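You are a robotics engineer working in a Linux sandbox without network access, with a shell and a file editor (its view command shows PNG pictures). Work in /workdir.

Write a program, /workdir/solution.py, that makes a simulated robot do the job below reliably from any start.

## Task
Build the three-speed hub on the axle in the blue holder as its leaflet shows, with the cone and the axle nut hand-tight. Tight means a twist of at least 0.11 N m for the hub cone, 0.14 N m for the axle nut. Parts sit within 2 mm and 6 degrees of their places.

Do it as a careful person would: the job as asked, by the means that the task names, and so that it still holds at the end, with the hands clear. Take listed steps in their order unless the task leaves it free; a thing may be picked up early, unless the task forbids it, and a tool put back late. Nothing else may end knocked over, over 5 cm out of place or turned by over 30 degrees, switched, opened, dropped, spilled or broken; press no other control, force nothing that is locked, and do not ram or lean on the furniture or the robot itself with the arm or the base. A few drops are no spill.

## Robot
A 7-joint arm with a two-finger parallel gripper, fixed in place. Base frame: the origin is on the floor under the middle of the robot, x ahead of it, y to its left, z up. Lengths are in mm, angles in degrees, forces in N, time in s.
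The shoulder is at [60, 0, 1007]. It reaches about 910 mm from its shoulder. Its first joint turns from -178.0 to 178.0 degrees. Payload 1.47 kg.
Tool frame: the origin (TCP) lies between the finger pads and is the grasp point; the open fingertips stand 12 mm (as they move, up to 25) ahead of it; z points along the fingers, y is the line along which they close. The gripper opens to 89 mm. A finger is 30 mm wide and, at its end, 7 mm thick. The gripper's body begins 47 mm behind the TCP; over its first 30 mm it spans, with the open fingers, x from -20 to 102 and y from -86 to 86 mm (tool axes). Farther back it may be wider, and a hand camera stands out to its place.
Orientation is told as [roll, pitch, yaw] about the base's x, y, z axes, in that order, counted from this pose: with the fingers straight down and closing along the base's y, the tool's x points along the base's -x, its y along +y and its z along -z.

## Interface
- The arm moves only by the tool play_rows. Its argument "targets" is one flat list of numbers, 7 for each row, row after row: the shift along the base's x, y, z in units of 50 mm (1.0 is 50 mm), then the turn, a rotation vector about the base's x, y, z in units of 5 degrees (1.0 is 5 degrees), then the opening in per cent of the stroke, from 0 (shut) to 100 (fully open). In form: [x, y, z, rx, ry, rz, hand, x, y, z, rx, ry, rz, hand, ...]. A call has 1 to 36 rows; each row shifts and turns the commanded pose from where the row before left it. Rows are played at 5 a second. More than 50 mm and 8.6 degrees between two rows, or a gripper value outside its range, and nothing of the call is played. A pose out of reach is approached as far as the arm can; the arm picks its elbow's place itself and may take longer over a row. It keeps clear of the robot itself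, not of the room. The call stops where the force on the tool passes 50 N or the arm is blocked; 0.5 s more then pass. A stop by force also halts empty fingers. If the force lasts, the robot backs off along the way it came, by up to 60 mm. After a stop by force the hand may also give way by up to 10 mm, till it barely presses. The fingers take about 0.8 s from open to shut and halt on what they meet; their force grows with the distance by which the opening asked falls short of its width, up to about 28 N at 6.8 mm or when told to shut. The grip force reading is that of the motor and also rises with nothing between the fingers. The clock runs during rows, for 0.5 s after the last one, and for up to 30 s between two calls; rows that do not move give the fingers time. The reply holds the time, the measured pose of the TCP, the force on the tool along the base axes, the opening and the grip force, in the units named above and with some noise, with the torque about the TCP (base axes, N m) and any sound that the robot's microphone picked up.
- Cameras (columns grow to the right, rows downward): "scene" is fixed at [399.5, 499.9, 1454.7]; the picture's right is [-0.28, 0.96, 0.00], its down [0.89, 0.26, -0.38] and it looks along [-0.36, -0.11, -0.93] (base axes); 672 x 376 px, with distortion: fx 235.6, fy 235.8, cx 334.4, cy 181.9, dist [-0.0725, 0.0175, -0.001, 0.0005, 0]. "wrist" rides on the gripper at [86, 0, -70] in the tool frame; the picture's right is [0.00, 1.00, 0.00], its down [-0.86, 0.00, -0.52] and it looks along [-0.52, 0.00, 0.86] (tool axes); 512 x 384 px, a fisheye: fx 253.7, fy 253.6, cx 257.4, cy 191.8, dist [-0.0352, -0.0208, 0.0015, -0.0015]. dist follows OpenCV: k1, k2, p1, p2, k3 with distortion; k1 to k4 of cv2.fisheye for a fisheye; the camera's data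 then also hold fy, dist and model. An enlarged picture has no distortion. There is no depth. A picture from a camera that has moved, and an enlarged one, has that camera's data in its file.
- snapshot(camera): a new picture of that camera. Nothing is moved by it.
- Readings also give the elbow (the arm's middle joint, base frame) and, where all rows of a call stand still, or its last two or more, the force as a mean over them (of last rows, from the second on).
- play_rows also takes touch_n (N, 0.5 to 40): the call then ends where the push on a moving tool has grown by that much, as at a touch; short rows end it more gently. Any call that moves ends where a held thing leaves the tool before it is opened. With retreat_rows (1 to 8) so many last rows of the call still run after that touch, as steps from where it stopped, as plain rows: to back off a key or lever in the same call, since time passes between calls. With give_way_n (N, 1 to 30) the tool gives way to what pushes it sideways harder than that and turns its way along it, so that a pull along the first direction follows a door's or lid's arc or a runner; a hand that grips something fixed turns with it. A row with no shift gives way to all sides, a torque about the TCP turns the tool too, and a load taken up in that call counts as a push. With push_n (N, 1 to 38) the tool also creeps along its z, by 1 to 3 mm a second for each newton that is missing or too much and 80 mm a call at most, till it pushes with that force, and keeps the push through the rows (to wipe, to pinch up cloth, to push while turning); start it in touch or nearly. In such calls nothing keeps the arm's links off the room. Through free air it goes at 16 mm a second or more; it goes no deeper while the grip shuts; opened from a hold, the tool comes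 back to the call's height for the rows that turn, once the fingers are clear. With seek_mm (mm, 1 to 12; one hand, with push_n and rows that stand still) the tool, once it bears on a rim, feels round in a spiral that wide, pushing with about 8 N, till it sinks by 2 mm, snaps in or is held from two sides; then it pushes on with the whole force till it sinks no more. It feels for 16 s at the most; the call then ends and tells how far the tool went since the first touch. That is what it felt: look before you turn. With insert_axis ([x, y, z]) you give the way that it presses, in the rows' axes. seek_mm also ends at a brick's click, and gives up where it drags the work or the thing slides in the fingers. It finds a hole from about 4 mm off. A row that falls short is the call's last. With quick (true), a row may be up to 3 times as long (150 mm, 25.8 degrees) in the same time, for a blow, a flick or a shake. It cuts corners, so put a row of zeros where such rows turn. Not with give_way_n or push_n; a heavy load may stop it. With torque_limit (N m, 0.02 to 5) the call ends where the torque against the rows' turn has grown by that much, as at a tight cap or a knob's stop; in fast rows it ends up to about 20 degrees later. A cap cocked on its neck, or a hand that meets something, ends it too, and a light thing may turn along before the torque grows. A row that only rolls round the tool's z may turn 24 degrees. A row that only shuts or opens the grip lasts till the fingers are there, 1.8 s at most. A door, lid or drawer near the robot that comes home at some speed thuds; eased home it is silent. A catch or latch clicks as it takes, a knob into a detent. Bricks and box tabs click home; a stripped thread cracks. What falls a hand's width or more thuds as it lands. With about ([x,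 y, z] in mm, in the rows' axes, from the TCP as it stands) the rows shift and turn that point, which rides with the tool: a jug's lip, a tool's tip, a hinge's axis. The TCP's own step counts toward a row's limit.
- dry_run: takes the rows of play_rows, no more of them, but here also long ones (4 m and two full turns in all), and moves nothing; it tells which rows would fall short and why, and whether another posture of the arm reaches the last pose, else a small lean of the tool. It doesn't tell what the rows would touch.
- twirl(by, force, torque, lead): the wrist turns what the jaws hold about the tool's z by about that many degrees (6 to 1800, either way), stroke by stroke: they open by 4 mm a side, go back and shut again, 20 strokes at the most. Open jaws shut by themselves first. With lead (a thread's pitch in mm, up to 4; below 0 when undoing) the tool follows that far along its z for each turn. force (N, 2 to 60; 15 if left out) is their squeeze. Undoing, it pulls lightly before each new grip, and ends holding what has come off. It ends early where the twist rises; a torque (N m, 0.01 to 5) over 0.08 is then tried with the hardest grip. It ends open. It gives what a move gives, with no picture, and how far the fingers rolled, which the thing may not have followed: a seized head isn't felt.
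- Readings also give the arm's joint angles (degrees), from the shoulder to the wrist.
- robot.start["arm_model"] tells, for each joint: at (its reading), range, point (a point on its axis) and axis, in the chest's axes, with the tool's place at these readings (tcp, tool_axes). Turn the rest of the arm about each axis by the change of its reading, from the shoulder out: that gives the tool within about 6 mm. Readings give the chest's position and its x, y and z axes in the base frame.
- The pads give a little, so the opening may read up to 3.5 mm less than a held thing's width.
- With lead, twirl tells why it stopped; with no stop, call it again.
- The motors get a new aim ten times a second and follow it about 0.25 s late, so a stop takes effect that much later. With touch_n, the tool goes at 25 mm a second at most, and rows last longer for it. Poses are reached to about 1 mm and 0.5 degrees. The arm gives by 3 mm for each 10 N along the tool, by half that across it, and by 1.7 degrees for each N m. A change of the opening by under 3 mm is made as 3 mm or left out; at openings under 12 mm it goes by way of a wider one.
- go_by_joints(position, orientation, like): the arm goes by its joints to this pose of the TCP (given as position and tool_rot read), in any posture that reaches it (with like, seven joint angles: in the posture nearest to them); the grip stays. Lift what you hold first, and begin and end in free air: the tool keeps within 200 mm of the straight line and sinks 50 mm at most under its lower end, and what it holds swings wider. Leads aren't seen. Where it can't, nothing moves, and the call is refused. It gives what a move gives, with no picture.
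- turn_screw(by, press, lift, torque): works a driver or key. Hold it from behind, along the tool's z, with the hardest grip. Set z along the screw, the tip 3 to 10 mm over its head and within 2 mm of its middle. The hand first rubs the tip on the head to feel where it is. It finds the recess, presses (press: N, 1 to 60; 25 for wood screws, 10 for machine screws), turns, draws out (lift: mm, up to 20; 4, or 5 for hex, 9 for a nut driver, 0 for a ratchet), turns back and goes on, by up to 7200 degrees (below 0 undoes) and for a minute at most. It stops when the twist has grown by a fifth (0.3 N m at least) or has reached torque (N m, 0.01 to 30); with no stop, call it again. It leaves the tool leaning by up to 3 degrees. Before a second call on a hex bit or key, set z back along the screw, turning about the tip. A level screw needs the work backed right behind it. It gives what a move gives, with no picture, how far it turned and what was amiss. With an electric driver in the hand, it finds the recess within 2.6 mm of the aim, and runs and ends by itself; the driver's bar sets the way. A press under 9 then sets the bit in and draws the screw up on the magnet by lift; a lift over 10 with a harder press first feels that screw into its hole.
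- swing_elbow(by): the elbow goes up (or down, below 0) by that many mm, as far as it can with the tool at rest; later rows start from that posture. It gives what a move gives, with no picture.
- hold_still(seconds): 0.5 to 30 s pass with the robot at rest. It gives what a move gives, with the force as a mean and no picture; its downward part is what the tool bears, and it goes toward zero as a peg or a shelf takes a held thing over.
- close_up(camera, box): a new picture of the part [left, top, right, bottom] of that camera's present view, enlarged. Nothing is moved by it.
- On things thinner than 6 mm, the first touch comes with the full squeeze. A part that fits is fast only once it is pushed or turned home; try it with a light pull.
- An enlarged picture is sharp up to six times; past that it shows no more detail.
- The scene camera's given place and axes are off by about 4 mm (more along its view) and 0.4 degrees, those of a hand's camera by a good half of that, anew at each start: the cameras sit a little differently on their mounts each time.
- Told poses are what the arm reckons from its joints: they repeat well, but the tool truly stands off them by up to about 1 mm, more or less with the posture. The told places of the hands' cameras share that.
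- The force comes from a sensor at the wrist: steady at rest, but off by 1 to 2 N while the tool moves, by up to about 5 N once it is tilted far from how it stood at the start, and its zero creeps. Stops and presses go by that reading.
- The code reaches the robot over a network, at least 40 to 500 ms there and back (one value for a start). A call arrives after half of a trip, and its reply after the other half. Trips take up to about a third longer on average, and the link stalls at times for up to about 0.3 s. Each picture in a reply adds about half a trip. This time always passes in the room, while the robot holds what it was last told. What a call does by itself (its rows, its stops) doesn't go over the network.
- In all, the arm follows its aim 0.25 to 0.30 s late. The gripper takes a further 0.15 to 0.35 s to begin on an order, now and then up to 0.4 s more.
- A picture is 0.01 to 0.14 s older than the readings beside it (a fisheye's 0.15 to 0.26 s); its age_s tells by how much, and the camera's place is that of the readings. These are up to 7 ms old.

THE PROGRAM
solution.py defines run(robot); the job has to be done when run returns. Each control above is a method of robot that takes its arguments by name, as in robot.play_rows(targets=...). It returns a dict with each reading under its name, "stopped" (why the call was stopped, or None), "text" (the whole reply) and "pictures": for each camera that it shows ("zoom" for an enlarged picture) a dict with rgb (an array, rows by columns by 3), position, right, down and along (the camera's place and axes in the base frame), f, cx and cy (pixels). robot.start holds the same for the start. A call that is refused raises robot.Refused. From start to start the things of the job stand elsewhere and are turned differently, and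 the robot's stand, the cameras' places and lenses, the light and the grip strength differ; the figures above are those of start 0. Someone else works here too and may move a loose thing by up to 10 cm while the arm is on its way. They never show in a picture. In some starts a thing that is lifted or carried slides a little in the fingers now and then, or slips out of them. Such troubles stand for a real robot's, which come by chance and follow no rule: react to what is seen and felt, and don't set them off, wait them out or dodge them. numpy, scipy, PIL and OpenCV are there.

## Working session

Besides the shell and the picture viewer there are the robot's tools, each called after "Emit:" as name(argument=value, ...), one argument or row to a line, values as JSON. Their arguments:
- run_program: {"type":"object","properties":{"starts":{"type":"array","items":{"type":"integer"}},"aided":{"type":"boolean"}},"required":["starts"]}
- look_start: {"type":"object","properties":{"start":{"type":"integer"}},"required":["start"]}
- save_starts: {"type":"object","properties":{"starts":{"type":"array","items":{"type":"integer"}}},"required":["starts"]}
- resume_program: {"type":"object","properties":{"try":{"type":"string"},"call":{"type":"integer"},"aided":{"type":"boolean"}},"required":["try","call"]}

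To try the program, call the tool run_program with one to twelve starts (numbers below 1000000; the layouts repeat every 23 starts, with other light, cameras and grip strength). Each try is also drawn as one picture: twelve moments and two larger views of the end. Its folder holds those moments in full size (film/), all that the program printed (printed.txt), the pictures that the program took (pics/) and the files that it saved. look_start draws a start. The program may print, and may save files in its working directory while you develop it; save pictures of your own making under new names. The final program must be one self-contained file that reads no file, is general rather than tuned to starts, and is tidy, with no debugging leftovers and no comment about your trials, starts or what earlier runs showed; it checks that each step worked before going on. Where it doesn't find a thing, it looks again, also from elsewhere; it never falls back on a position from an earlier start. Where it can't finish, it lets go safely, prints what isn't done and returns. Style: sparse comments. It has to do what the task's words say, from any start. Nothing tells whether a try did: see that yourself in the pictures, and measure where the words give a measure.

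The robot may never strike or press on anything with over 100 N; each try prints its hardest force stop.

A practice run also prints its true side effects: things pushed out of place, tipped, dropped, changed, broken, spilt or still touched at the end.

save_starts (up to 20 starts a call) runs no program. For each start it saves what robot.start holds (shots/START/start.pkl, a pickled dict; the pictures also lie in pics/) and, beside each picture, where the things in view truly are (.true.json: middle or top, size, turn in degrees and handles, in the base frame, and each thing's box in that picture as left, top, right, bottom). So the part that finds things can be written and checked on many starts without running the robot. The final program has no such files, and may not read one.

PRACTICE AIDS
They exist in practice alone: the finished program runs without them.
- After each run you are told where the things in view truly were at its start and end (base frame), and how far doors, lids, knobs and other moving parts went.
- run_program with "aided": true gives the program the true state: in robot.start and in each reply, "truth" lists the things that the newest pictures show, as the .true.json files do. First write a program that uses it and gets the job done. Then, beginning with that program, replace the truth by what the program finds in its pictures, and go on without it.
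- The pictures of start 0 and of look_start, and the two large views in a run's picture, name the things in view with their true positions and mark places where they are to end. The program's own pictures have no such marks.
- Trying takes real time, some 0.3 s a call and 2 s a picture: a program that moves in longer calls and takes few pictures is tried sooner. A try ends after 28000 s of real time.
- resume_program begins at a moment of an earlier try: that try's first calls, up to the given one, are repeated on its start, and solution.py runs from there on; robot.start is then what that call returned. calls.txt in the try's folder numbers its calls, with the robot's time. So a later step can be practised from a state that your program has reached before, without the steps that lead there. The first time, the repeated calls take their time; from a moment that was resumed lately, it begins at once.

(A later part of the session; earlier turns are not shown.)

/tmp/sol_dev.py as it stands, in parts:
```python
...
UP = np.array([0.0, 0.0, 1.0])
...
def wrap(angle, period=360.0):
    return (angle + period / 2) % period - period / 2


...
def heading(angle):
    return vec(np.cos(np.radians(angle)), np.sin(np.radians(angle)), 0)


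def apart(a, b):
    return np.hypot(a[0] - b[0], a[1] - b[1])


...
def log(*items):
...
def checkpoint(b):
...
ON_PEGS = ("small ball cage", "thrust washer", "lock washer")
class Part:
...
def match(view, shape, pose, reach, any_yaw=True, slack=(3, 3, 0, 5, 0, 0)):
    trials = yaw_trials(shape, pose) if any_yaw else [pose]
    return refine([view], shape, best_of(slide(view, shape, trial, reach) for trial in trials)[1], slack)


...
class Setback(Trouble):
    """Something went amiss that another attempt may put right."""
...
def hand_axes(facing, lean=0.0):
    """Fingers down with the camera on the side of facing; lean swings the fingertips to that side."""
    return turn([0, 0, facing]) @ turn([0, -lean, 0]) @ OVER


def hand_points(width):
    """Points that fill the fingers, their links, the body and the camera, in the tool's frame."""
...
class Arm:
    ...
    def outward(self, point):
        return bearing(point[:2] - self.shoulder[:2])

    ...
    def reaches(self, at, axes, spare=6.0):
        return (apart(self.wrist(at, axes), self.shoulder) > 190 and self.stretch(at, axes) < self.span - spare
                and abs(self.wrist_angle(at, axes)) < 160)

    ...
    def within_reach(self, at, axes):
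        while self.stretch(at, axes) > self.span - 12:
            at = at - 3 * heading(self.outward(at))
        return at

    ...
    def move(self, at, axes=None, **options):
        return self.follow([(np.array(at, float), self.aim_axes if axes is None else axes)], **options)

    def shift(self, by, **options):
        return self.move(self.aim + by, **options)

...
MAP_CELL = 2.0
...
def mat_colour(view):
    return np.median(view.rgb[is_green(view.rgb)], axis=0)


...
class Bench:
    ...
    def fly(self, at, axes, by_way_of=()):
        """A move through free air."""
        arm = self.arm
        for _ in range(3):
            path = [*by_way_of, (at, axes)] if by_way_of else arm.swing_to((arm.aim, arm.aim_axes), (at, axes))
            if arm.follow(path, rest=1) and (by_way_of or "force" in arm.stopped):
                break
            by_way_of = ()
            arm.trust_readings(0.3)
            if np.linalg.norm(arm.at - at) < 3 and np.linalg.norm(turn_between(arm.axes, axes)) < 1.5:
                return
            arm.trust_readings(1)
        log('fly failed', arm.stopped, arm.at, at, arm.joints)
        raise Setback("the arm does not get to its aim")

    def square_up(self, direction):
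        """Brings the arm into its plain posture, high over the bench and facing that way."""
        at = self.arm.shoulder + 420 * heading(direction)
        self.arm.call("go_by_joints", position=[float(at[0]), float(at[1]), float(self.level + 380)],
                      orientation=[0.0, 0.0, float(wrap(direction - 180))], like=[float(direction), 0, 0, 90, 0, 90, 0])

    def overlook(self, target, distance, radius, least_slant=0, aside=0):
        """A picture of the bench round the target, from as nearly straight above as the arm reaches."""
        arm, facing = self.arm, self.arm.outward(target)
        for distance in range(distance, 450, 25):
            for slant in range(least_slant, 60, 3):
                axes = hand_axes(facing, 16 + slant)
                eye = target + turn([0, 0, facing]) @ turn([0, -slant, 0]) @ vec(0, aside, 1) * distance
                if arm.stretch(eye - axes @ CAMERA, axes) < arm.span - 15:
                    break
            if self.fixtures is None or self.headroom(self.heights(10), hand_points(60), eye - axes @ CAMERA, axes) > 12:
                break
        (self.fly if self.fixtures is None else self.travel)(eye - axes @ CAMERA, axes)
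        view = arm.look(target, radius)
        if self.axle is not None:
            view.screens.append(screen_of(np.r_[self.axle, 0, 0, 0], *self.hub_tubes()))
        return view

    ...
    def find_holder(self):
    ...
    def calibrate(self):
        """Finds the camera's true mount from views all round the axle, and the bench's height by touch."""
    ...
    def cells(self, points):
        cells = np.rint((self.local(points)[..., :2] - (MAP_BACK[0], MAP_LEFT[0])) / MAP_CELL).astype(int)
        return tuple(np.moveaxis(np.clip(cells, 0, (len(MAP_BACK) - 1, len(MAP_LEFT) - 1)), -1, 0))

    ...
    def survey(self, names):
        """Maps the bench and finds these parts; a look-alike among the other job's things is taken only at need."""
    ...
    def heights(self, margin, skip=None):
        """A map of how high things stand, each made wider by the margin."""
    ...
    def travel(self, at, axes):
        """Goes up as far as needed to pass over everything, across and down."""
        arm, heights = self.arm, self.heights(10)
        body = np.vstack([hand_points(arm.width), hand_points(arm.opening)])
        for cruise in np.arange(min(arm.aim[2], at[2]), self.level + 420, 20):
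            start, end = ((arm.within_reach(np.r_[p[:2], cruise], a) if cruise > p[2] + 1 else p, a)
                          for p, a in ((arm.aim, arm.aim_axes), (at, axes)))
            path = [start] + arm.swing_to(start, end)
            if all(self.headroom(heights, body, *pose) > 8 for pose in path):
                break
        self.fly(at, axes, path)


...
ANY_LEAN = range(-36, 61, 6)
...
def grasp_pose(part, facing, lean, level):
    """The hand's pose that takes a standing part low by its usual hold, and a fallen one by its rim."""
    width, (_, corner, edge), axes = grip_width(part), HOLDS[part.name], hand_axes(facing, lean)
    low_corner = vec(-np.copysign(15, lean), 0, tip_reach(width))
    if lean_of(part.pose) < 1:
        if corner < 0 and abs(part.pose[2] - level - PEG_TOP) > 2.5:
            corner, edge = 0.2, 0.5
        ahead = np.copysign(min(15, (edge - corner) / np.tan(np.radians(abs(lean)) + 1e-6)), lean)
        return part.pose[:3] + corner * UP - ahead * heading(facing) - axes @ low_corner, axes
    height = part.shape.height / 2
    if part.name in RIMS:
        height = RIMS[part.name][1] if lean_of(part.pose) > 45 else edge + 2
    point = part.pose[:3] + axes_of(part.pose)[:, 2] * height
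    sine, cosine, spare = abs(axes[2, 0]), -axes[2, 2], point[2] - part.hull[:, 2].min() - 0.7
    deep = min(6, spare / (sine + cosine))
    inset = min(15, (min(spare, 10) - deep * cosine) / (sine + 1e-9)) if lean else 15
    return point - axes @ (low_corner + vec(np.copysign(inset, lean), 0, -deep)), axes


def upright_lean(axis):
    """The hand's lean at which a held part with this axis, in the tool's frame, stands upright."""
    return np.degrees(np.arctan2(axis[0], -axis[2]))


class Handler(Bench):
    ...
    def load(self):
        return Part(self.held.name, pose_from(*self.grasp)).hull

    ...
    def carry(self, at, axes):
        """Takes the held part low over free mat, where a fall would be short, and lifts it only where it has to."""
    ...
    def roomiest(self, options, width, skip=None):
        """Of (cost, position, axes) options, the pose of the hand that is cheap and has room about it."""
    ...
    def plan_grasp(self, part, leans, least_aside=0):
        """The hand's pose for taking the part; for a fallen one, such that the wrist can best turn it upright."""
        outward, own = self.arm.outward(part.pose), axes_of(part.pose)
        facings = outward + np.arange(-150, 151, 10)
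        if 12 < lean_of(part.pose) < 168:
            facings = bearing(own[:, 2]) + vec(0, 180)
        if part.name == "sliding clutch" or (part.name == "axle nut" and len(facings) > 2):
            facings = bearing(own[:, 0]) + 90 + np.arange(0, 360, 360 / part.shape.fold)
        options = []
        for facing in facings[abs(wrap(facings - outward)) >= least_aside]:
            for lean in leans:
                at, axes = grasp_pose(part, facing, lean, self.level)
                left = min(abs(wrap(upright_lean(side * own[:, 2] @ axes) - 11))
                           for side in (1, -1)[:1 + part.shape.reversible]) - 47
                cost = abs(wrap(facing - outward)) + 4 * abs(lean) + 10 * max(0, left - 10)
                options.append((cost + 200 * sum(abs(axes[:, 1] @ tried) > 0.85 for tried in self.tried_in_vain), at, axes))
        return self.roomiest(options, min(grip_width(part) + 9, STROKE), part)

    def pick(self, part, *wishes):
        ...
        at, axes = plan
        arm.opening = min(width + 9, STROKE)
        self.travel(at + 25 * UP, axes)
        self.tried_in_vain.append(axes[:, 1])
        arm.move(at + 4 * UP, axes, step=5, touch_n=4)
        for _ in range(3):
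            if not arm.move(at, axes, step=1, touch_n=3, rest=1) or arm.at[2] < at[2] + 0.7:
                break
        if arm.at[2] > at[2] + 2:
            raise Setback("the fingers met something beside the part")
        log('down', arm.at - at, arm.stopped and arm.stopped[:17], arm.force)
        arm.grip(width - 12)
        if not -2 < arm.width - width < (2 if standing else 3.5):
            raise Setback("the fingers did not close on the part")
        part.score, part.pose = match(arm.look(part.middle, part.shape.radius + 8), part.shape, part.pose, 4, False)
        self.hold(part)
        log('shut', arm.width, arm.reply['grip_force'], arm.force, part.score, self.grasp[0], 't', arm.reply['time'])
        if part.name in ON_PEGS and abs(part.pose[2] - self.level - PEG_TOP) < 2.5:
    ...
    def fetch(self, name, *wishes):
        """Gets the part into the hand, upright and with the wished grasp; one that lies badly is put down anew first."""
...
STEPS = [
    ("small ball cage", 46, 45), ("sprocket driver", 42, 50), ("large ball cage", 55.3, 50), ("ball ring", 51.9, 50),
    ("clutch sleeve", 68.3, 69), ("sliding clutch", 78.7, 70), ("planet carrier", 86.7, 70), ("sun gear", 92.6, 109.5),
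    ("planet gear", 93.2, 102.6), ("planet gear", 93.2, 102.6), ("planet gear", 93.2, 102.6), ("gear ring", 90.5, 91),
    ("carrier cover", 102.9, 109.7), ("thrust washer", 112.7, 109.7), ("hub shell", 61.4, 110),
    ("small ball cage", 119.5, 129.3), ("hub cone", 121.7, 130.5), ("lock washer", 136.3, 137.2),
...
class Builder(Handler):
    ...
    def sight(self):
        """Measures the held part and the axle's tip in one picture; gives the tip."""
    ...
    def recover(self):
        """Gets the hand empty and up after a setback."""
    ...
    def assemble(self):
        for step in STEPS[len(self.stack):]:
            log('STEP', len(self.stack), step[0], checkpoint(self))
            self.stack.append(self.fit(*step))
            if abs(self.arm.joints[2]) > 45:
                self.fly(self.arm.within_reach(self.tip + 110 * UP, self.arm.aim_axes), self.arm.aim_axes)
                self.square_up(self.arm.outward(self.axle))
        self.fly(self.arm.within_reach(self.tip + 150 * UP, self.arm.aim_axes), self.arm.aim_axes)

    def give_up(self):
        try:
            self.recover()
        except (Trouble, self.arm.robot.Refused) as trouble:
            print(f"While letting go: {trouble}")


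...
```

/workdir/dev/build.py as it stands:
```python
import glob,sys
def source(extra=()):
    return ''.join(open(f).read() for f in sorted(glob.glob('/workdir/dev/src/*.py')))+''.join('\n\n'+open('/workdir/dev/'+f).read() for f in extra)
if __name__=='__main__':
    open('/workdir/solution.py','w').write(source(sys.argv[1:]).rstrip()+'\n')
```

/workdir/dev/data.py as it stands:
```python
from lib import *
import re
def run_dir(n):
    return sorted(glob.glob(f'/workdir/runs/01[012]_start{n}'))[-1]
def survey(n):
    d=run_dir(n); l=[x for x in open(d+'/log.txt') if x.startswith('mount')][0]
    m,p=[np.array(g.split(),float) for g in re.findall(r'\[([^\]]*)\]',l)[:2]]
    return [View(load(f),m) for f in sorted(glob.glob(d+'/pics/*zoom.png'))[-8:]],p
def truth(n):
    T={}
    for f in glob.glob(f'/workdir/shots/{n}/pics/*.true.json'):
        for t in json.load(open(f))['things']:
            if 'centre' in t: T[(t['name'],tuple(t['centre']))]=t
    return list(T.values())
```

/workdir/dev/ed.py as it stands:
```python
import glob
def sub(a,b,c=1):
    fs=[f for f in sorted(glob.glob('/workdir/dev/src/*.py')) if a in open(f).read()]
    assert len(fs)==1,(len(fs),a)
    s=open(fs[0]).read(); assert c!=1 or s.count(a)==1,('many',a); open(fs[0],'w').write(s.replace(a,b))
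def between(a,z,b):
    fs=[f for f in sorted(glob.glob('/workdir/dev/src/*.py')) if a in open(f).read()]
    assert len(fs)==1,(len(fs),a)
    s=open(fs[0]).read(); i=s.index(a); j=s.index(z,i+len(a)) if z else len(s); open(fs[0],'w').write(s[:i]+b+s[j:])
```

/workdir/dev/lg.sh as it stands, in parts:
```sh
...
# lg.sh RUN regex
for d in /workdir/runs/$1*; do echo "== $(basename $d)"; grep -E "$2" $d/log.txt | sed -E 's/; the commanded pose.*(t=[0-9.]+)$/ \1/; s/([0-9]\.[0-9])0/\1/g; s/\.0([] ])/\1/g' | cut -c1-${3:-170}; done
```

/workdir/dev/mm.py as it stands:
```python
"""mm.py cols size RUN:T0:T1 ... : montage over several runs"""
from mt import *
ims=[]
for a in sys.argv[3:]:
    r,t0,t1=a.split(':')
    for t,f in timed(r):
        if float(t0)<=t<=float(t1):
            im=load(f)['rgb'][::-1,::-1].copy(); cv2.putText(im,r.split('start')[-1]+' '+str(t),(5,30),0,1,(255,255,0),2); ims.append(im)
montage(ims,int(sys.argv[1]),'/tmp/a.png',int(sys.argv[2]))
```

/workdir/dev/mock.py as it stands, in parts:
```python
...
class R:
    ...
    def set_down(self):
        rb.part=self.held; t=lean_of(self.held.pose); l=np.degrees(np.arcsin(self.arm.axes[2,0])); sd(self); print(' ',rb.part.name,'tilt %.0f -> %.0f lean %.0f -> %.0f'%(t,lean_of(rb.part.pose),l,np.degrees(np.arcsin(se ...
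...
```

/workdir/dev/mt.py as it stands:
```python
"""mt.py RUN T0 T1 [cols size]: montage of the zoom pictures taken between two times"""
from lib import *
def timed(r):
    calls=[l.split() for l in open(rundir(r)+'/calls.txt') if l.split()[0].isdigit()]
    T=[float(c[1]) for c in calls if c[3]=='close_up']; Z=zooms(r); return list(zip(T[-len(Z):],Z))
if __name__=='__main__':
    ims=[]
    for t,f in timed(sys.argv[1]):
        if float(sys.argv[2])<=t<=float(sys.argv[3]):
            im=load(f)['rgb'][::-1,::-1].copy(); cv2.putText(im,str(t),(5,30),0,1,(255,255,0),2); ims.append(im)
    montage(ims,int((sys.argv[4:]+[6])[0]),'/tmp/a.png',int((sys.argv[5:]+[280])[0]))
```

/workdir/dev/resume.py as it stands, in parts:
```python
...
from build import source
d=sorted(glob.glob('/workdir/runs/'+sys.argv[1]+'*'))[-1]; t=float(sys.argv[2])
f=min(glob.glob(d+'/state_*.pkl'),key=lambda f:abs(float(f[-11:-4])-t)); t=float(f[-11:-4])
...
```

```bash
cd /workdir/dev
for s in 1 10 12; do echo == $s; awk '/STEP thrust/{p=1} p' ../runs/037_start$s/log.txt | grep -v -E "^(  fallen|tip)" | sed -E 's/; the commanded pose.*(t=[0-9.]+)$/ \1/; s/([0-9]\.[0-9])0/\1/g; s/\.0([] ])/\1/g' | cut -c1-125 | head -34; done
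```

```text
== 1
STEP thrust washer 17 t=159.2
near thrust washer 0.73 [149.6 490.96 759.3 0 0 0] [55 19 25 120 -12 42 28]
down [-0.4 -0.36 0.32] None [0.4 -0.2 0.3]
shut 21.6 27.8 [0.3 0.1 0.2] 0.63 [0.43 0.27 21.68] t 172.3
sight 0.63 0.63 [0.27 0.03 -0] 21.6 [36 8 23 114 -3 57 2]
SETBACK let go [-32.13 -52.33 125.3] 29.5 None t=183.6
examine [364.21 403.34 741.45] [363.99 403.54 740.3 0 0 0]
near thrust washer 0.79 [364.18 403.79 740.3 0 0 0] [32 21 21 119 -12 40 -11]
down [-0.58 0.41 0.42] None [0.2 0.2 0.2]
shut 21.6 27.7 [0.2 0.2 0.8] 0.64 [-0.17 0.31 25.72] t 205.4
sight 0.59 0.64 [-0.1 0.14 -0] 21.6 [34 8 24 114 -4 57 2]
set down [501.1 428.59 765.93] 0.43 0.43 [0.7 0.31 0.07] [34 42 11 91 -10 46 6]
STEP lock washer 17 t=224.1
near lock washer 0.68 [185.41 462.01 759.3 0 0 0] [44 16 31 125 -13 40 -20]
down [0.19 0.69 0.7] None [-0.1 -0.2 0.2]
shut 19.9 27.9 [0 -0.3 0.4] 0.56 [-0.37 0.21 22.31] t 238.2
sight 0.56 0.56 [0.07 0.15 -0] 19.9 [38 9 20 113 -3 58 2]
SETBACK let go [-31.06 -50.53 125.8] 28.3 None t=248.7
examine [329.86 425.02 741.15] [329.33 424.78 740.3 0 0 0]
near lock washer 0.65 [330.11 425.01 740.3 0 0 0] [40 20 17 120 -8 40 26]
down [0.19 0.09 0] None [0.1 0.1 0.2]
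SETBACK the fingers did not close on the part [-26.06 -51.13 26.5] 6.8 None t=271.3
examine [329.06 426.18 741.15] [328.62 425.46 740.3 0 0 0]
near lock washer 0.69 [328.6 425.78 740.3 0 0 0] [42 20 16 120 -8 40 26]
down [-0.2 0.22 -0.4] None [0.1 0.1 0.3]
SETBACK the fingers did not close on the part [-28.66 -50.43 26.5] 7.9 None t=296.6
examine [332.19 422.9 741.15] [331.83 422.46 740.3 0 0 0]
near lock washer 0.68 [332.13 422.59 740.3 0 0 0] [41 20 16 120 -8 40 25]
down [0.07 -0.49 0.6] None [-0.1 0.1 0.2]
SETBACK the fingers did not close on the part [-24.96 -53.93 26.6] 7.9 None t=322.1
examine [332.27 423.41 741.15] [331.78 423.09 740.3 0 0 0]
near lock washer 0.68 [331.97 423.29 740.3 0 0 0] [43 20 14 120 -7 40 25]
down [0.03 -0.29 0.6] None [-0.2 0.2 0.1]
SETBACK the fingers did not close on the part [-24.66 -53.63 26.4] 7.6 None t=347.1
== 10
STEP thrust washer 17 t=140.9
near thrust washer 0.74 [551.73 31.92 759.7 0 0 0] [-27 18 31 122 -14 42 -19]
down [0.57 0.18 -0.28] None [0.3 0.4 0.1]
shut 21.8 28.3 [0.3 0.5 -0.2] 0.63 [-0.96 -0.19 21.17] t 152.0
sight 0.62 0.63 [-0.47 -0.21 -0] 21.8 [-40 3 16 120 -1 56 0]
SETBACK let go [-54.76 24.71 124.6] 29.4 None t=161.8
examine [511.31 -153.85 741.85] [511.82 -154.21 740.7 0 0 0]
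near thrust washer 0.8 [511.55 -154.37 740.7 0 0 0] [-37 18 19 122 -12 46 -20]
down [0.65 0.2 0.09] None [0.1 -0.1 0.1]
shut 21.1 28.3 [0.4 0 1.2] 0.66 [12.12 -0.49 25.75] t 185.7
set down [648.8 -114.05 767.58] -6.07 -6.07 [-0 -0.35 0.02] [-25 44 20 88 -20 56 -17]
near thrust washer 0.81 [657.65 -111.24 740.7 8.53 0 0] [-23 38 16 92 -12 51 7]
down [0.25 -0.66 0.12] None [0.1 0.4 0]
SETBACK the fingers did not close on the part [111.14 103.91 27.3] 9.9 None t=209.2
examine [656.66 -110.88 741.85] [656.93 -110.05 740.7 0 0 0]
near thrust washer 0.78 [656.54 -110.65 740.7 0 0 0] [-18 37 9 92 -7 50 44]
down [0.06 0.35 0.02] None [0 -0.3 0.1]
SETBACK the fingers did not close on the part [109.34 105.41 27.2] 9.6 stopped in row 1: the held thing left the tool t=229.6
examine [654.1 -113.38 741.85] [654.47 -113.01 740.7 0 0 0]
near thrust washer 0.81 [654.07 -113.08 740.7 0 0 0] [-28 38 22 92 -17 52 -29]
down [0.43 0.28 0.32] None [-0.2 0.1 0]
SETBACK the fingers did not close on the part [107.14 102.41 27] 9.3 None t=250.3
examine [652.39 -109.11 741.85] [652.58 -108.96 740.7 0 0 0]
near thrust washer 0.7 [652.15 -109.13 740.7 0 0 0] [-12 35 2 94 -1 49 81]
down [0.65 -0.27 0.32] None [-0.4 0.1 -0.4]
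SETBACK the fingers did not close on the part [105.24 106.51 27.4] 10.2 None t=272.6
examine [651.28 -109.07 741.85] [651.83 -108.69 740.7 0 0 0]
near thrust washer 0.81 [651.4 -109.13 740.7 0 0 0] [-23 36 16 94 -12 50 7]
down [0 -0.27 0.32] None [0.1 0.2 0]
SETBACK the fingers did not close on the part [104.44 106.61 27.2] 9.9 None t=294.1
STEP lock washer 17 t=297.3
near lock washer 0.69 [518.84 -0.35 759.7 0 0 0] [-28 12 28 130 -9 39 -22]
down [-0.54 0.25 -0.3] None [-0.5 0 -0.1]
shut 19.8 27.6 [-0.2 0 0.2] 0.57 [-0.07 -0.25 21.08] t 308.9
== 12
STEP thrust washer 17 t=129.5
near thrust washer 0.72 [469.23 454.16 759.4 0 0 0] [28 39 24 90 -18 55 -28]
down [-0.33 -0.16 -0.28] None [0.4 -0.1 -0.3]
shut 22.1 28.4 [0.4 0 -0.4] 0.62 [-0.12 0.06 20.94] t 140.1
sight 0.69 0.62 [-0.24 -0.04 0] 22.1 [18 24 11 91 -5 63 4]
SETBACK let go [-60.4 -11.78 124.5] 30.4 None t=148.4
examine [581.7 264.68 741.55] [581.72 264.3 740.4 0 0 0]
near thrust washer 0.79 [581.2 264.45 740.4 0 0 0] [22 33 5 99 -4 47 32]
down [-0.3 0.05 -0.28] None [0.4 0 -0.1]
shut 22.1 27.6 [0.1 0 0.6] 0.64 [0.1 0.06 25.15] t 165.2
sight 0.68 0.64 [-0.31 -0.76 -0] 22.1 [18 24 11 91 -5 64 5]
set down [628.28 149.02 766.16] 0.16 0.16 [0.42 -0.42 -0.36] [9 37 5 99 -5 43 3]
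STEP lock washer 17 t=179.3
near lock washer 0.69 [472.09 408.05 759.4 0 0 0] [28 32 18 100 -13 50 -1]
down [-0.09 -0.15 -0.5] None [0 -0.1 -0.3]
shut 19.8 27.4 [0.1 0.2 0.2] 0.53 [-0.46 0.04 20.92] t 189.9
sight 0.59 0.53 [0.11 -0.16 -0] 19.8 [18 25 11 90 -5 64 4]
SETBACK let go [-58.55 -11.1 123.5] 28.5 None t=197.9
examine [583.84 271.25 741.25] [584.08 270.78 740.4 0 0 0]
near lock washer 0.59 [583.7 270.17 740.4 0 0 0] [94 68 -74 133 -31 -36 94]
down [0.07 -0.01 -0.41] None [0 0.1 0.1]
shut 19.5 28.4 [-0.2 0.2 0.6] 0.69 [-15.16 0.07 24.47] t 221.2
set down [569.33 51.84 767.1] 54.04 54.04 [-0.13 -0.64 -0.3] [67 86 -70 142 -20 -74 82]
near lock washer 0.7 [581.16 52.45 740.4 -1.39 0 0] [38 75 -78 73 -107 -83 141]
down [0.14 0.25 -0.2] stopped in row 5: [0.9 0.1 0.5]
SETBACK the fingers did not close on the part [-57.75 -232.7 26.4] 7 None t=242.5
examine [581.53 56.51 741.25] [581.42 56.48 740.4 0 0 0]
fly failed None [577.2 58.1 807.5] [581.42 56.48 805.4] [40.9 87.6 -94.5 76.8 -91.2 -94.5 175.4]
SETBACK the arm does not get to its aim [-62.55 -226.9 67.1] 44.5 None t=254.8
fly failed None [575.9 57.1 823.1] [581.42 56.48 805.4] [41 85 -93.8 77.4 -93.4 -94.5 175.3]
SETBACK the arm does not get to its aim [-63.85 -227.9 82.7] 44.5 None t=260.7
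fly failed None [575.5 54.3 831.9] [581.42 56.48 805.4] [40.8 83.2 -93 77.2 -95.3 -94.1 175.1]
SETBACK the arm does not get to its aim [-64.25 -230.7 91.5] 44.5 None t=266.8
fly failed None [574.5 53.5 833.3] [581.42 56.48 805.4] [40.9 83.2 -93.3 77.1 -95.7 -94.2 175.7]
```

```bash
cd /workdir/dev; cat > seg.sh <<'EOF'
#!/bin/bash
# seg.sh RUN from to [n] [width]
awk -v a="$2" -v z="$3" '$0~a{p=1} p&&$0~z&&$0!~a{exit} p' ../runs/$1/log.txt | grep -v -E "^(${6:-  fallen|tip|down|  twist})" | sed -E 's/; the commanded pose.*(t=[0-9.]+)$/ \1/; s/([0-9]\.[0-9])0/\1/g; s/\.0([] ])/\1/g; s/([0-9]{3})\.[0-9]+([] ])/\1\2/g' | cut -c1-${5:-110} | head -${4:-30}
EOF
chmod +x seg.sh; ./seg.sh 037_start1 "STEP sliding" "STEP carrier c"; echo; ./seg.sh 037_start3 "STEP hub cone" "STEP axle"; echo; ./seg.sh 037_start4 "STEP thrust" "STEP carrier c"; echo; ./seg.sh 037_start8 "STEP hub cone" "STEP clutch"
```

```text
STEP sliding clutch 94 t=379.1
near sliding clutch 0.61 [283 654 740 79.51 0 0] [59 58 21 57 -19 67 0]
shut 34 27.3 [-0.3 0 0.3] 0.58 [0.04 0.21 25.9] t 392.8
sight 0.53 0.58 [0.66 0.04 -0] 34 [35 7 23 114 -3 58 2]
SETBACK let go [-35.23 -56.85 159] 42 None t=406.6
examine [320 419 744] None
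examine hub None
examine [250 225 748] None
examine [346 132 748] None
examine [68.49 411 748] None
examine [113 366 748] None
examine [-26.27 505 748] None
examine [-115 795 748] None
examine [570 329 748] None
examine [286 198 748] None
examine [8.49 472 748] None
TROUBLE the sliding clutch was not found
STEP clutch sleeve 121 t=640.5
near clutch sleeve 0.74 [468 485 740 0 0 0] [35 43 19 83 -16 55 -20]
shut 14.8 27.6 [-0.1 -0.2 0.5] 0.72 [-0.05 0.2 25.92] t 654.9
sight 0.62 0.72 [-0.06 -0.05 -0] 14.8 [35 9 23 112 -4 58 2]
SETBACK let go [-30.44 -48.55 187] 22.8 None t=666.8
examine [323 448 751] [320 444 747 2.04 -70.7 55.14]
TROUBLE the hand cannot get at the clutch sleeve

STEP hub cone 75.68 t=422.6
near hub cone 0.71 [420 228 740 0 0 0] [-16 11 48 136 -14 36 -9]
shut 22.8 26.6 [0.2 0.3 -0.5] 0.57 [-0.24 0.06 29.99] t 432.9
sight 0.58 0.57 [-0.25 -0.04 -0] 22.8 [-18 9 39 113 -6 59 4]
SETBACK let go [-56.82 -21.2 145] 30.8 None t=443.7
examine [534 169 747] [535 168 740 0 0 0]
TROUBLE the hand cannot get at the hub cone
STEP sliding clutch 72.51 t=455.5
near sliding clutch 0.6 [701 375 740 68.35 0 0] [25 62 18 52 -36 60 71]
shut 34 26.5 [-0.2 -0.5 -0.4] 0.52 [-13.97 0.11 25.87] t 467.0
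set down [606 418 770] 30.43 30.43 [-0.11 -0.06 0.21] [27 46 14 92 -61 27 79]
near sliding clutch 0.59 [607 418 740 97.47 0 0] [20 59 31 60 -28 67 42]
shut 34 27.3 [0.4 -0.3 -0.2] 0.56 [0.06 0.09 25.96] t 486.8
sight 0.5 0.56 [-0.61 -0.06 -0] 34 [-26 9 47 115 -8 58 6]
SETBACK let go [-63.81 -22.9 138] 42 None t=498.9
examine [516 155 744] [516 156 740 19.99 0 0]
TROUBLE the hand cannot get at the sliding clutch

STEP thrust washer 17 t=167.0
near thrust washer 0.73 [108 487 759 0 0 0] [17 47 75 119 -54 60 -3]
shut 21.6 26 [0.1 0.5 1.2] 0.63 [0.11 -0.01 21.07] t 178.3
sight 0.61 0.63 [-0.25 0.11 0] 21.6 [-12 31 79 111 -34 66 22]
SETBACK let go [-17.58 -58 124] 29.7 None t=187.7
examine hub [320 434 745 0 5.02 -3.8]
TROUBLE the hand cannot get at the thrust washer
STEP lock washer 17 t=210.6
near lock washer 0.68 [140 454 759 0 0 0] [10 35 73 126 -45 51 12]
shut 20 25.8 [0.2 0.1 0.4] 0.56 [0.43 -0.04 21.49] t 222.1
sight 0.54 0.56 [0.05 0.11 -0] 20 [-9 27 72 110 -29 64 17]
SETBACK let go [-2.22 -60.27 125] 28.4 None t=231.4
examine [343 424 741] [343 425 740 0 0 0]
TROUBLE the hand cannot get at the lock washer

STEP hub cone 140 t=402.1
fly failed None [517 -416 886] [437 -550 810] [-175 -72.3 90.6 80 72.6 92.5 -2.8]
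SETBACK the arm does not get to its aim [4.47 -165 146] 46.4 None t=407.7
fly failed None [516 -417 895] [437 -550 810] [-175 -71.1 90.7 79.7 71.5 92.5 -2.1]
SETBACK the arm does not get to its aim [3.47 -165 155] 46.4 None t=414.8
fly failed None [517 -417 904] [437 -550 810] [-175 -68.4 92.7 79.5 68.2 90.6 -1.1]
SETBACK the arm does not get to its aim [5.07 -165 163] 46.4 None t=422.0
fly failed None [517 -417 911] [437 -550 810] [-175 -66.6 93.6 79.6 66.6 89.6 -0.2]
SETBACK the arm does not get to its aim [5.27 -166 171] 47.2 None t=428.9
fly failed None [514 -422 915] [437 -550 810] [-175 -71.5 87.5 79.4 72.2 93.8 -0.5]
SETBACK the arm does not get to its aim [1.67 -170 175] 47.2 None t=435.7
fly failed None [511 -426 919] [437 -550 810] [-175 -69 89.8 79.9 69.6 91.3 0.6]
SETBACK the arm does not get to its aim [-1.13 -175 179] 47.2 None t=442.6
```

```bash
cd /workdir/dev; python3 mm.py 5 380 037_start1:410:424 037_start1:672:690 037_start3:448:455.6 037_start3:503:512 037_start4:203:211 037_start4:236:244; echo ok
```

```text
ok
```

View /tmp/a.png

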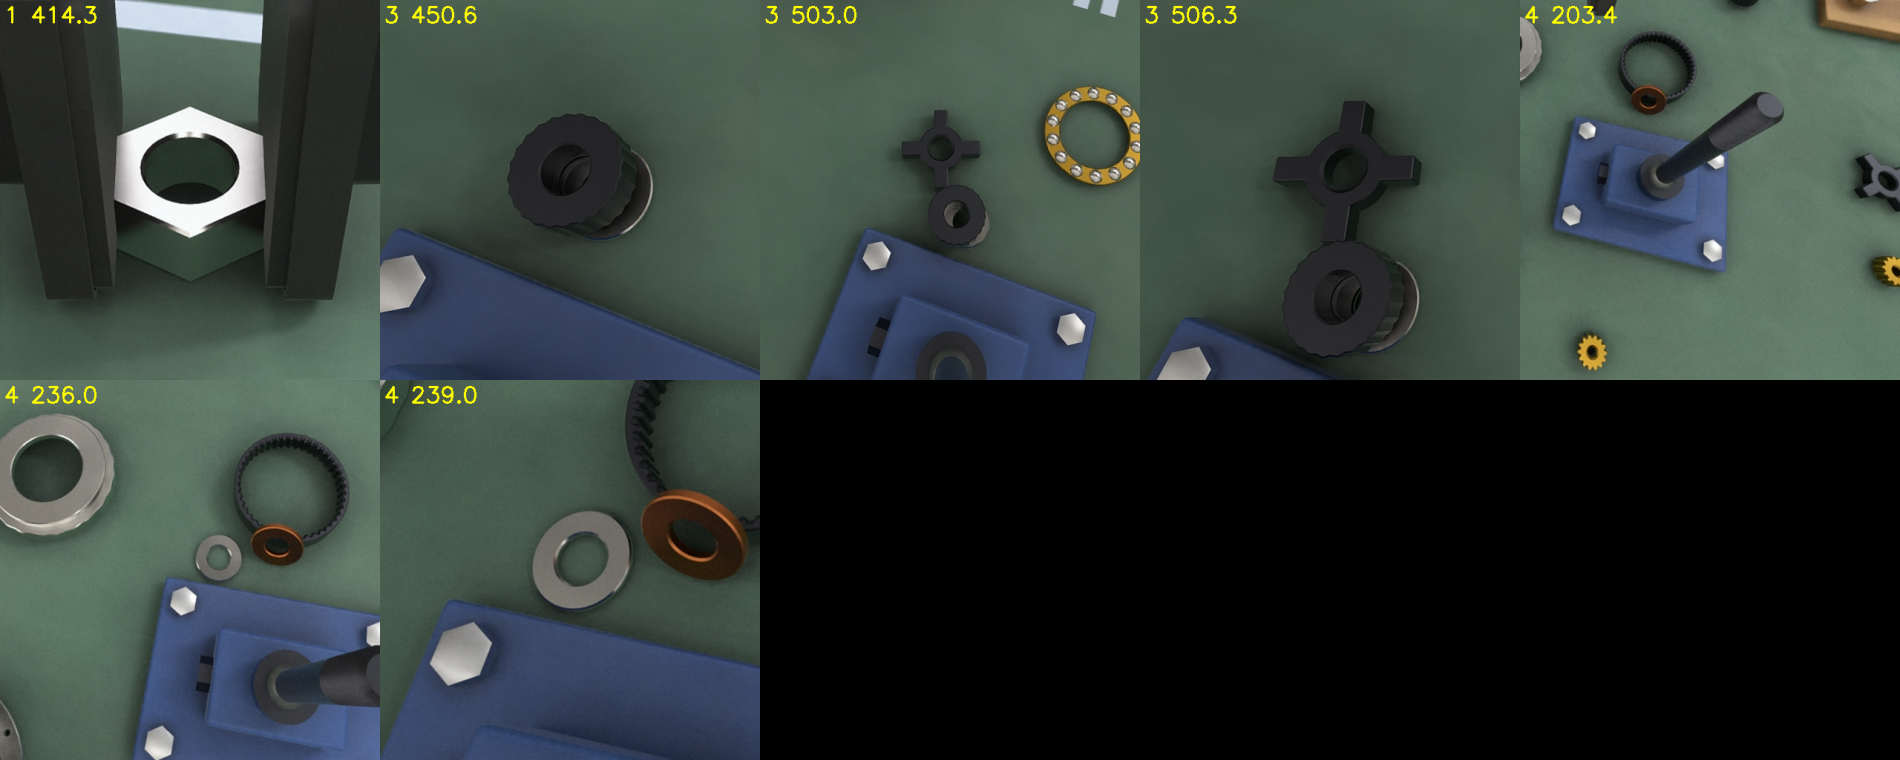

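```bash
cd /workdir/dev; cat > /tmp/mv.py <<'EOF'
import glob,re,numpy as np
for f in sorted(glob.glob('/workdir/runs/0[23]*/log.txt')):
    if '037' in f: continue
    L=open(f).read().split('\n'); loose={}
    for i,l in enumerate(L):
        m=re.match(r'loose (.*?) [\d.]+ \[(.*)\]',l)
        if m: loose.setdefault(m[1],[]).append(np.array(m[2].split()[:2],float))
        if 'not where it was' in l:
            m=re.match(r'near (.*?) (-?[\d.]+) \[(.*?)\]',L[i-1]); old=np.array(m[3].split()[:2],float)
            for l2 in L[i:]:
                m2=re.match(r'examine \[.*?\] \[(.*?)\]',l2)
                if m2:
                    new=np.array(m2[1].split()[:2],float); print(f.split('/')[-2],m[1],m[2],old.round(),(new-old).round(),'d %.0f r %.0f -> %.0f'%(np.linalg.norm(new-old),np.hypot(old[0]-60,old[1]),np.hypot(new[0]-60,new[1])),l[-8:]); break
EOF
python3 /tmp/mv.py; cat mock2.py; cat mt.py | head -20; grep -n "def rundir" -A3 lib.py
```

```text
032_start39 hub cone 0.68 [465. 248.] [1. 0.] d 1 r 475 -> 475  t=695.1
033_start27 gear ring 0.31 [300. 419.] [0. 0.] d 0 r 483 -> 483  t=569.0
033_start27 gear ring 0.33 [300. 420.] [ 1. -1.] d 1 r 484 -> 483  t=586.9
033_start27 gear ring 0.36 [300. 419.] [1. 0.] d 1 r 483 -> 484  t=604.4
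033_start27 gear ring 0.31 [300. 419.] [1. 0.] d 1 r 483 -> 484  t=622.6
033_start27 gear ring 0.34 [300. 419.] [1. 1.] d 1 r 483 -> 484  t=640.2
033_start32 planet carrier 0.03 [ 845. -100.] [ 87. -54.] d 102 r 791 -> 885  t=356.6
033_start37 sprocket driver 0.02 [ 543. -494.] [42. 33.] d 53 r 691 -> 698  t=132.0
036_start25 planet carrier 0.04 [597. 231.] [ 11. -57.] d 58 r 585 -> 575  t=316.7
036_start38 planet carrier 0.02 [522. 137.] [47. 22.] d 52 r 482 -> 533  t=349.4
036_start40 sprocket driver 0.06 [ 678. -462.] [-4. 77.] d 77 r 772 -> 724  t=115.7
036_start42 sprocket driver 0.04 [770. 122.] [ -8. -64.] d 64 r 721 -> 705  t=133.9
036_start43 clutch sleeve 0.06 [691. 274.] [49.  4.] d 49 r 688 -> 735  t=272.0
"""Offline smoke test: ideal arm, perception stubbed. python3 mock.py RUN [odd]"""
from data import *
import sol_dev as S, os
os.chdir('/tmp')
Z=zooms('028')
class R:
    class Refused(Exception): pass
    def __init__(s):
        s.start=st; s.at=np.array(st['position'],float); s.ax=hand_axes(180); s.w=88.; s.t=0; s.calls=0; s.tw=0; s.b=None; s.low=99
        v=View(st['pictures']['wrist']); s.cp=(v.eye-s.at)@s.ax; s.cf=s.ax.T@v.axes; s.pic=load(Z[8])
    def rep(s,stop=None):
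        s.calls+=1
        return {'position':s.at.tolist(),'tool_rot':Rotation.from_matrix(s.ax@hand_axes(180).T).as_euler('xyz',degrees=True),'force':[0,0,0],'ft_torque':[0,0,s.tw],'grip_width':s.w,'grip_force':0,'joint angles':[0]*7,'stopped':stop,'time':s.t}
    def play_rows(s,targets,**o):
        rows=np.reshape(targets,(-1,7)); assert len(rows)<=36 and np.isfinite(rows).all()
        for x in rows:
            assert np.linalg.norm(x[:3])<=1 and np.linalg.norm(x[3:6])<=1.72
            s.at=s.at+50*x[:3]; s.ax=turn(5*x[3:6])@s.ax; s.t+=.2; w=x[6]*.888
            if s.b:
                A=s.b.arm
                if not A.reaches(s.at,s.ax,0): s.notes['far '+s.name]='%.0f/%.0f'%(A.stretch(s.at,s.ax)-A.span,A.wrist_angle(s.at,s.ax))
                if s.b.held and not A.steady(s.at,s.ax) and abs(s.ax[2,0])>.45: s.notes['unsteady '+s.name]=s.notes.get('unsteady '+s.name,0)+1
        s.t+=.7; s.w=max(w,s.pw) if w<s.pw-8 else w; s.tw=(s.tw+.03)*(w<s.pw-8)
        return s.rep('torque' if 'torque_limit' in o else None)
    def close_up(s,camera,box):
        A=s.ax@s.cf; return {'pictures':{'zoom':dict(s.pic,position=s.at+s.ax@s.cp,right=A[:,0],down=A[:,1],along=A[:,2])}}
    def snapshot(s,camera): return st
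real=S.match; paints0=S.paints; S.checkpoint=lambda b:0
pk=Handler.pick; sd=Handler.set_down
def pick(self,part,*w): rb.pw=grip_width(part); rb.name=part.name; return pk(self,part,*w)
def set_down(self): rb.downs.append('%s:%.0f'%(self.held.name.split()[-1],np.degrees(np.arcsin(self.arm.axes[2,0])))); sd(self)
Handler.pick=pick; Handler.set_down=set_down
for n in map(int,sys.argv[1:]):
    st=pickle.load(open(f'/workdir/shots/{n}/start.pkl','rb')); V,p=survey(n); S.match=real; S.paints=paints0
    rb=R(); rb.pw=0; rb.notes={}; rb.downs=[]; b=Builder(rb); b.axle=p[:3]; b.back=p[3]; b.level=p[2]; b.mat=mat_colour(V[1]); it=iter(V); b.overlook=lambda *a:next(it)
    b.survey([x[0] for x in STEPS]); del b.overlook
    rb.at=b.tip+100*UP; rb.ax=hand_axes(b.arm.outward(b.axle)); b.arm.note(rb.rep()); b.arm.trust_readings(1); rb.b=b; rb.name=''
    S.match=lambda v,sh,p,*a:(0.7,np.array(p,float)); S.paints=lambda *a:{k:np.ones_like(v) for k,v in paints0(*a).items()}; S.print=lambda *a,**k:0
    k=len(b.loose)
    try: b.clear_holder(); b.assemble(); e='ok'
    except Trouble as t: e=str(t)
    print(n,k,e,round(rb.t),*rb.downs,rb.notes,flush=True)
"""mt.py RUN T0 T1 [cols size]: montage of the zoom pictures taken between two times"""
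from lib import *
def timed(r):
    calls=[l.split() for l in open(rundir(r)+'/calls.txt') if l.split()[0].isdigit()]
    T=[float(c[1]) for c in calls if c[3]=='close_up']; Z=zooms(r); return list(zip(T[-len(Z):],Z))
if __name__=='__main__':
    ims=[]
    for t,f in timed(sys.argv[1]):
        if float(sys.argv[2])<=t<=float(sys.argv[3]):
            im=load(f)['rgb'][::-1,::-1].copy(); cv2.putText(im,str(t),(5,30),0,1,(255,255,0),2); ims.append(im)
    montage(ims,int((sys.argv[4:]+[6])[0]),'/tmp/a.png',int((sys.argv[5:]+[280])[0]))
39:def rundir(r): return sorted(glob.glob('/workdir/runs/'+r+'*'))[-1]
40-def state(r,t=0):
41-    f=min(glob.glob(rundir(r)+'/state_*.pkl'),key=lambda f:abs(float(f[-11:-4])-t)); return pickle.load(open(f,'rb'))
42-def zooms(r): return sorted(glob.glob(rundir(r)+'/pics/*zoom.png'),key=lambda f:int(f.split('/')[-1].split('_')[0]))
```

```bash
cd /workdir/dev; sed -i "s|^def rundir(r): return sorted(glob.glob('/workdir/runs/'+r+'\*'))\[-1\]|def rundir(r): return sorted(glob.glob('/workdir/runs/'+r) or glob.glob('/workdir/runs/'+r+'*'))[-1]|" lib.py; sed -i "s|d=sorted(glob.glob('/workdir/runs/'+sys.argv\[1\]+'\*'))\[-1\]|d=sorted(glob.glob('/workdir/runs/'+sys.argv[1]) or glob.glob('/workdir/runs/'+sys.argv[1]+'*'))[-1]|" resume.py
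cat > /tmp/e2.py <<'EOF'
import sys; sys.path.insert(0,'/workdir/dev')
from ed import *
sub("corner, edge = 0.2, 0.5","corner, edge = -1.2, -0.7")
between('''        options = []
        for facing in facings[abs(wrap''','''        return self.roomiest(options, min(grip_width''','''        options, holds = [], [(lean, 0) for lean in leans] + [(0, 10), (0, -10)] * (leans is ANY_LEAN)
        for facing in facings[abs(wrap(facings - outward)) >= least_aside]:
            for lean, off_centre in holds:
                at, axes = grasp_pose(part, facing, lean, self.level)
                left = min(abs(wrap(upright_lean(side * own[:, 2] @ axes) - 11))
                           for side in (1, -1)[:1 + part.shape.reversible]) - 47
                cost = abs(wrap(facing - outward)) + 4 * abs(lean) + 3 * abs(off_centre) + 10 * max(0, left - 10)
                cost += 200 * sum(abs(axes[:, 1] @ tried) > 0.85 for tried in self.tried_in_vain)
                options.append((cost, at + off_centre * heading(facing), axes))
''')
sub('''        if arm.at[2] > at[2] + 2:
            raise Setback("the fingers met''','''        if arm.at[2] > at[2] + 2.5:
            raise Setback("the fingers met''')
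sub('''        arm, heights = self.arm, self.heights(10)
        body = np.vstack([hand_points(arm.width), hand_points(arm.opening)])
''','''        arm, heights = self.arm, self.heights(10)
        if abs(arm.joints[2]) > 55 and np.linalg.norm(at - arm.aim) > 30:
            self.untwist()
        body = np.vstack([hand_points(arm.width), hand_points(arm.opening)])
''')
EOF
python3 /tmp/e2.py
cat > mc.py <<'EOF'
"""Monte Carlo: can a moved part still be grasped? mc.py layouts..."""
from data import *
import sol_dev as S, os
os.chdir('/tmp')
class R:
    class Refused(Exception): pass
for n in map(int,sys.argv[1:]):
    st=pickle.load(open(f'/workdir/shots/{n}/start.pkl','rb')); V,p=survey(n)
    rb=R(); rb.start=st; b=Builder(rb); b.axle=p[:3]; b.back=p[3]; b.level=p[2]; b.mat=mat_colour(V[1]); it=iter(V); b.overlook=lambda *a:next(it)
    b.survey([x[0] for x in STEPS]); rng=np.random.default_rng(n); tot=0; bad=[]
    hub=[Part(name, np.r_[b.axle + seat * UP, 0, 0, 0]) for name, seat, _ in STEPS]
    for k,(name,_,_) in enumerate(STEPS):
        part=next(q for q in b.loose if q.name==name); b.stack=hub[:k]; home=part.pose.copy()
        if name in ('sprocket driver','planet carrier','clutch sleeve','ball ring','hub shell'):
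            room=MAP_CELL*cv2.distanceTransform(np.uint8(b.heights(0,part)==0),cv2.DIST_L2,3)-part.shape.radius; c=0
            for _ in range(200):
                part.pose=home+np.r_[rng.uniform(50,100)*heading(rng.uniform(0,360)),0,0,0]
                if room[b.cells(part.middle)]<8: continue
                tot+=1; c+=1
                if not (b.plan_grasp(part,[0]) or b.plan_grasp(part,ANY_LEAN)): bad.append('%s r%.0f ax%.0f room%.0f'%(name.split()[-1],apart(part.pose,b.arm.shoulder),apart(part.pose,b.axle),room[b.cells(part.middle)]))
                if c==6: break
        b.loose.remove(part)
    print(n,tot,len(bad),'; '.join(bad),flush=True)
EOF
nproc; cat m2.sh; time (seq 0 22 | OMP_NUM_THREADS=1 xargs -P $(nproc) -n 2 python3 mc.py | sort -n)
```

```text
2
(python3 mock2.py $(seq 0 11) > /tmp/o1 2>&1 &  python3 mock2.py $(seq 12 22) > /tmp/o2 2>&1; wait); cat /tmp/o1 /tmp/o2 | tr -d "'" | cut -c1-330
0 30 0 
1 30 0 
2 30 0 
3 30 0 
4 30 0 
5 30 2 carrier r949 ax442 room16; carrier r949 ax450 room32
6 30 0 
7 30 2 ring r909 ax347 room42; ring r923 ax349 room54
8 30 0 
9 30 0 
10 30 0 
11 30 0 
12 30 0 
13 30 0 
14 30 0 
15 30 0 
16 30 0 
17 30 2 carrier r918 ax357 room53; carrier r894 ax320 room16
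18 30 0 
19 30 0 
20 30 0 
21 29 1 sleeve r860 ax444 room16
22 30 0 
real	3m56.839s
user	7m19.762s
sys	0m12.643s
```

```bash
cd /workdir/dev; python3 -c "
import pickle; st=pickle.load(open('/workdir/shots/0/start.pkl','rb')); print(st['arm_model']['range'])"
cat ../runs/03[2-6]*/log.txt | grep -E "^(near|sight|set down)" | sed -E 's/.*\[([-0-9 ]+)\]$/\1/' | python3 -c "
import sys,numpy as np; a=np.loadtxt(sys.stdin); print(len(a)); print(np.percentile(a,[0,1,5,50,95,99,100],axis=0).round())"; grep -c go_by ../runs/036*/calls.txt
```

```text
[[-175.0, 175.0], [-116.0, 118.0], [-175.0, 175.0], [-3.0, 181.0], [-175.0, 175.0], [-95.0, 178.0], [-175.0, 175.0]]
847
[[ -87.  -29.  -83.   33. -145.  -22. -156.]
 [ -81.  -11.  -48.   47.  -73.   -1. -122.]
 [ -66.   -4.  -38.   56.  -45.   27.  -57.]
 [  13.   19.    6.  107.   -3.   57.    2.]
 [  68.   61.   33.  143.   20.   67.  115.]
 [  95.   68.   48.  154.   40.   73.  132.]
 [ 128.   83.  107.  160.  121.   77.  158.]]
../runs/036_start24/calls.txt:2
../runs/036_start25/calls.txt:1
../runs/036_start28/calls.txt:2
../runs/036_start38/calls.txt:2
../runs/036_start40/calls.txt:1
../runs/036_start41/calls.txt:1
../runs/036_start42/calls.txt:1
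../runs/036_start43/calls.txt:1
../runs/036_start44/calls.txt:2
../runs/036_start45/calls.txt:1
```

```bash
cd /workdir/dev; cat > /tmp/e3.py <<'EOF'
import sys; sys.path.insert(0,'/workdir/dev')
from ed import *
sub("if abs(arm.joints[2]) > 55 and","if abs(arm.joints[2]) > 50 and")
sub('''        raise Setback("the arm does not get to its aim")
''','''        self.untwist()
        raise Setback("the arm does not get to its aim")
''')
sub('''    def overlook(self''','''    def untwist(self):
        """The elbow drifts aside over many moves; this takes the hand up and puts the posture right."""
        arm = self.arm
        arm.move(arm.within_reach(np.r_[arm.aim[:2], max(arm.aim[2], self.level + 260)], arm.aim_axes))
        self.square_up(arm.outward(arm.at))

    def overlook(self''')
between('''            if abs(self.arm.joints[2]) > 45:''','''        self.fly(self.arm.within_reach(self.tip + 150''','')
EOF
python3 /tmp/e3.py
cat > t_drop.py <<'EOF'
def run(robot):
    b = Builder(robot); arm = b.arm
    b.find_holder(); b.calibrate(); b.survey([s[0] for s in STEPS])
    b.carrier = lambda: Part("planet carrier", np.zeros(6))
    rng = np.random.default_rng(int(abs(b.axle[0] * 100)))
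    names = ["thrust washer", "lock washer"] + list(rng.permutation(
        ["hub cone", "axle nut", "planet gear", "sun gear", "clutch sleeve", "carrier cover", "sliding clutch", "planet carrier"])[:5])
    for name in names:
        b.last_seen, b.setbacks, b.tried_in_vain = None, 0, []
        high = 17 if name in ON_PEGS else rng.uniform(60, 130)
        try:
            log('STEP', name, high, checkpoint(b))
            dropped = False
            for attempt in range(5):
                try:
                    b.fetch(name, [0])
                    if dropped:
                        b.set_down(); print(name, int(high), 'ok', attempt, end='; '); break
                    room = MAP_CELL * cv2.distanceTransform(np.uint8(b.heights(0) == 0), cv2.DIST_L2, 3) - b.held.shape.radius
                    while True:
                        spot = b.at(rng.uniform(-170, 30), rng.uniform(-170, 170)); axes = hand_axes(arm.outward(spot), rng.normal(0, 1 if name in ON_PEGS else 10))
                        at = spot + high * UP - axes @ b.grasp[0]
                        if room[b.cells(spot)] > 15 and apart(spot, b.axle) > 85 and arm.reaches(at, axes, 20): break
                    b.carry(at, axes)
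                    dropped = True
                    arm.held_width = 0; arm.opening = arm.width + 8
                    arm.shift(15 * UP + 10 * heading(rng.uniform(0, 360)), step=5)
                    raise Setback("let go")
                except Setback as s:
                    log('SETBACK', s, arm.at - b.axle, arm.width, arm.stopped, checkpoint(b))
                    b.recover()
            else: print(name, 'FAILED', end='; ')
        except Trouble as t:
            print(name, int(high), 'TROUBLE', t, end='; '); log('TROUBLE', t); b.give_up()
EOF
python3 build.py; python3 mock.py 036_start24 | tail -1; python3 build.py t_drop.py
```

```text
ok 340 calls 701 s sim 16 s cpu
```

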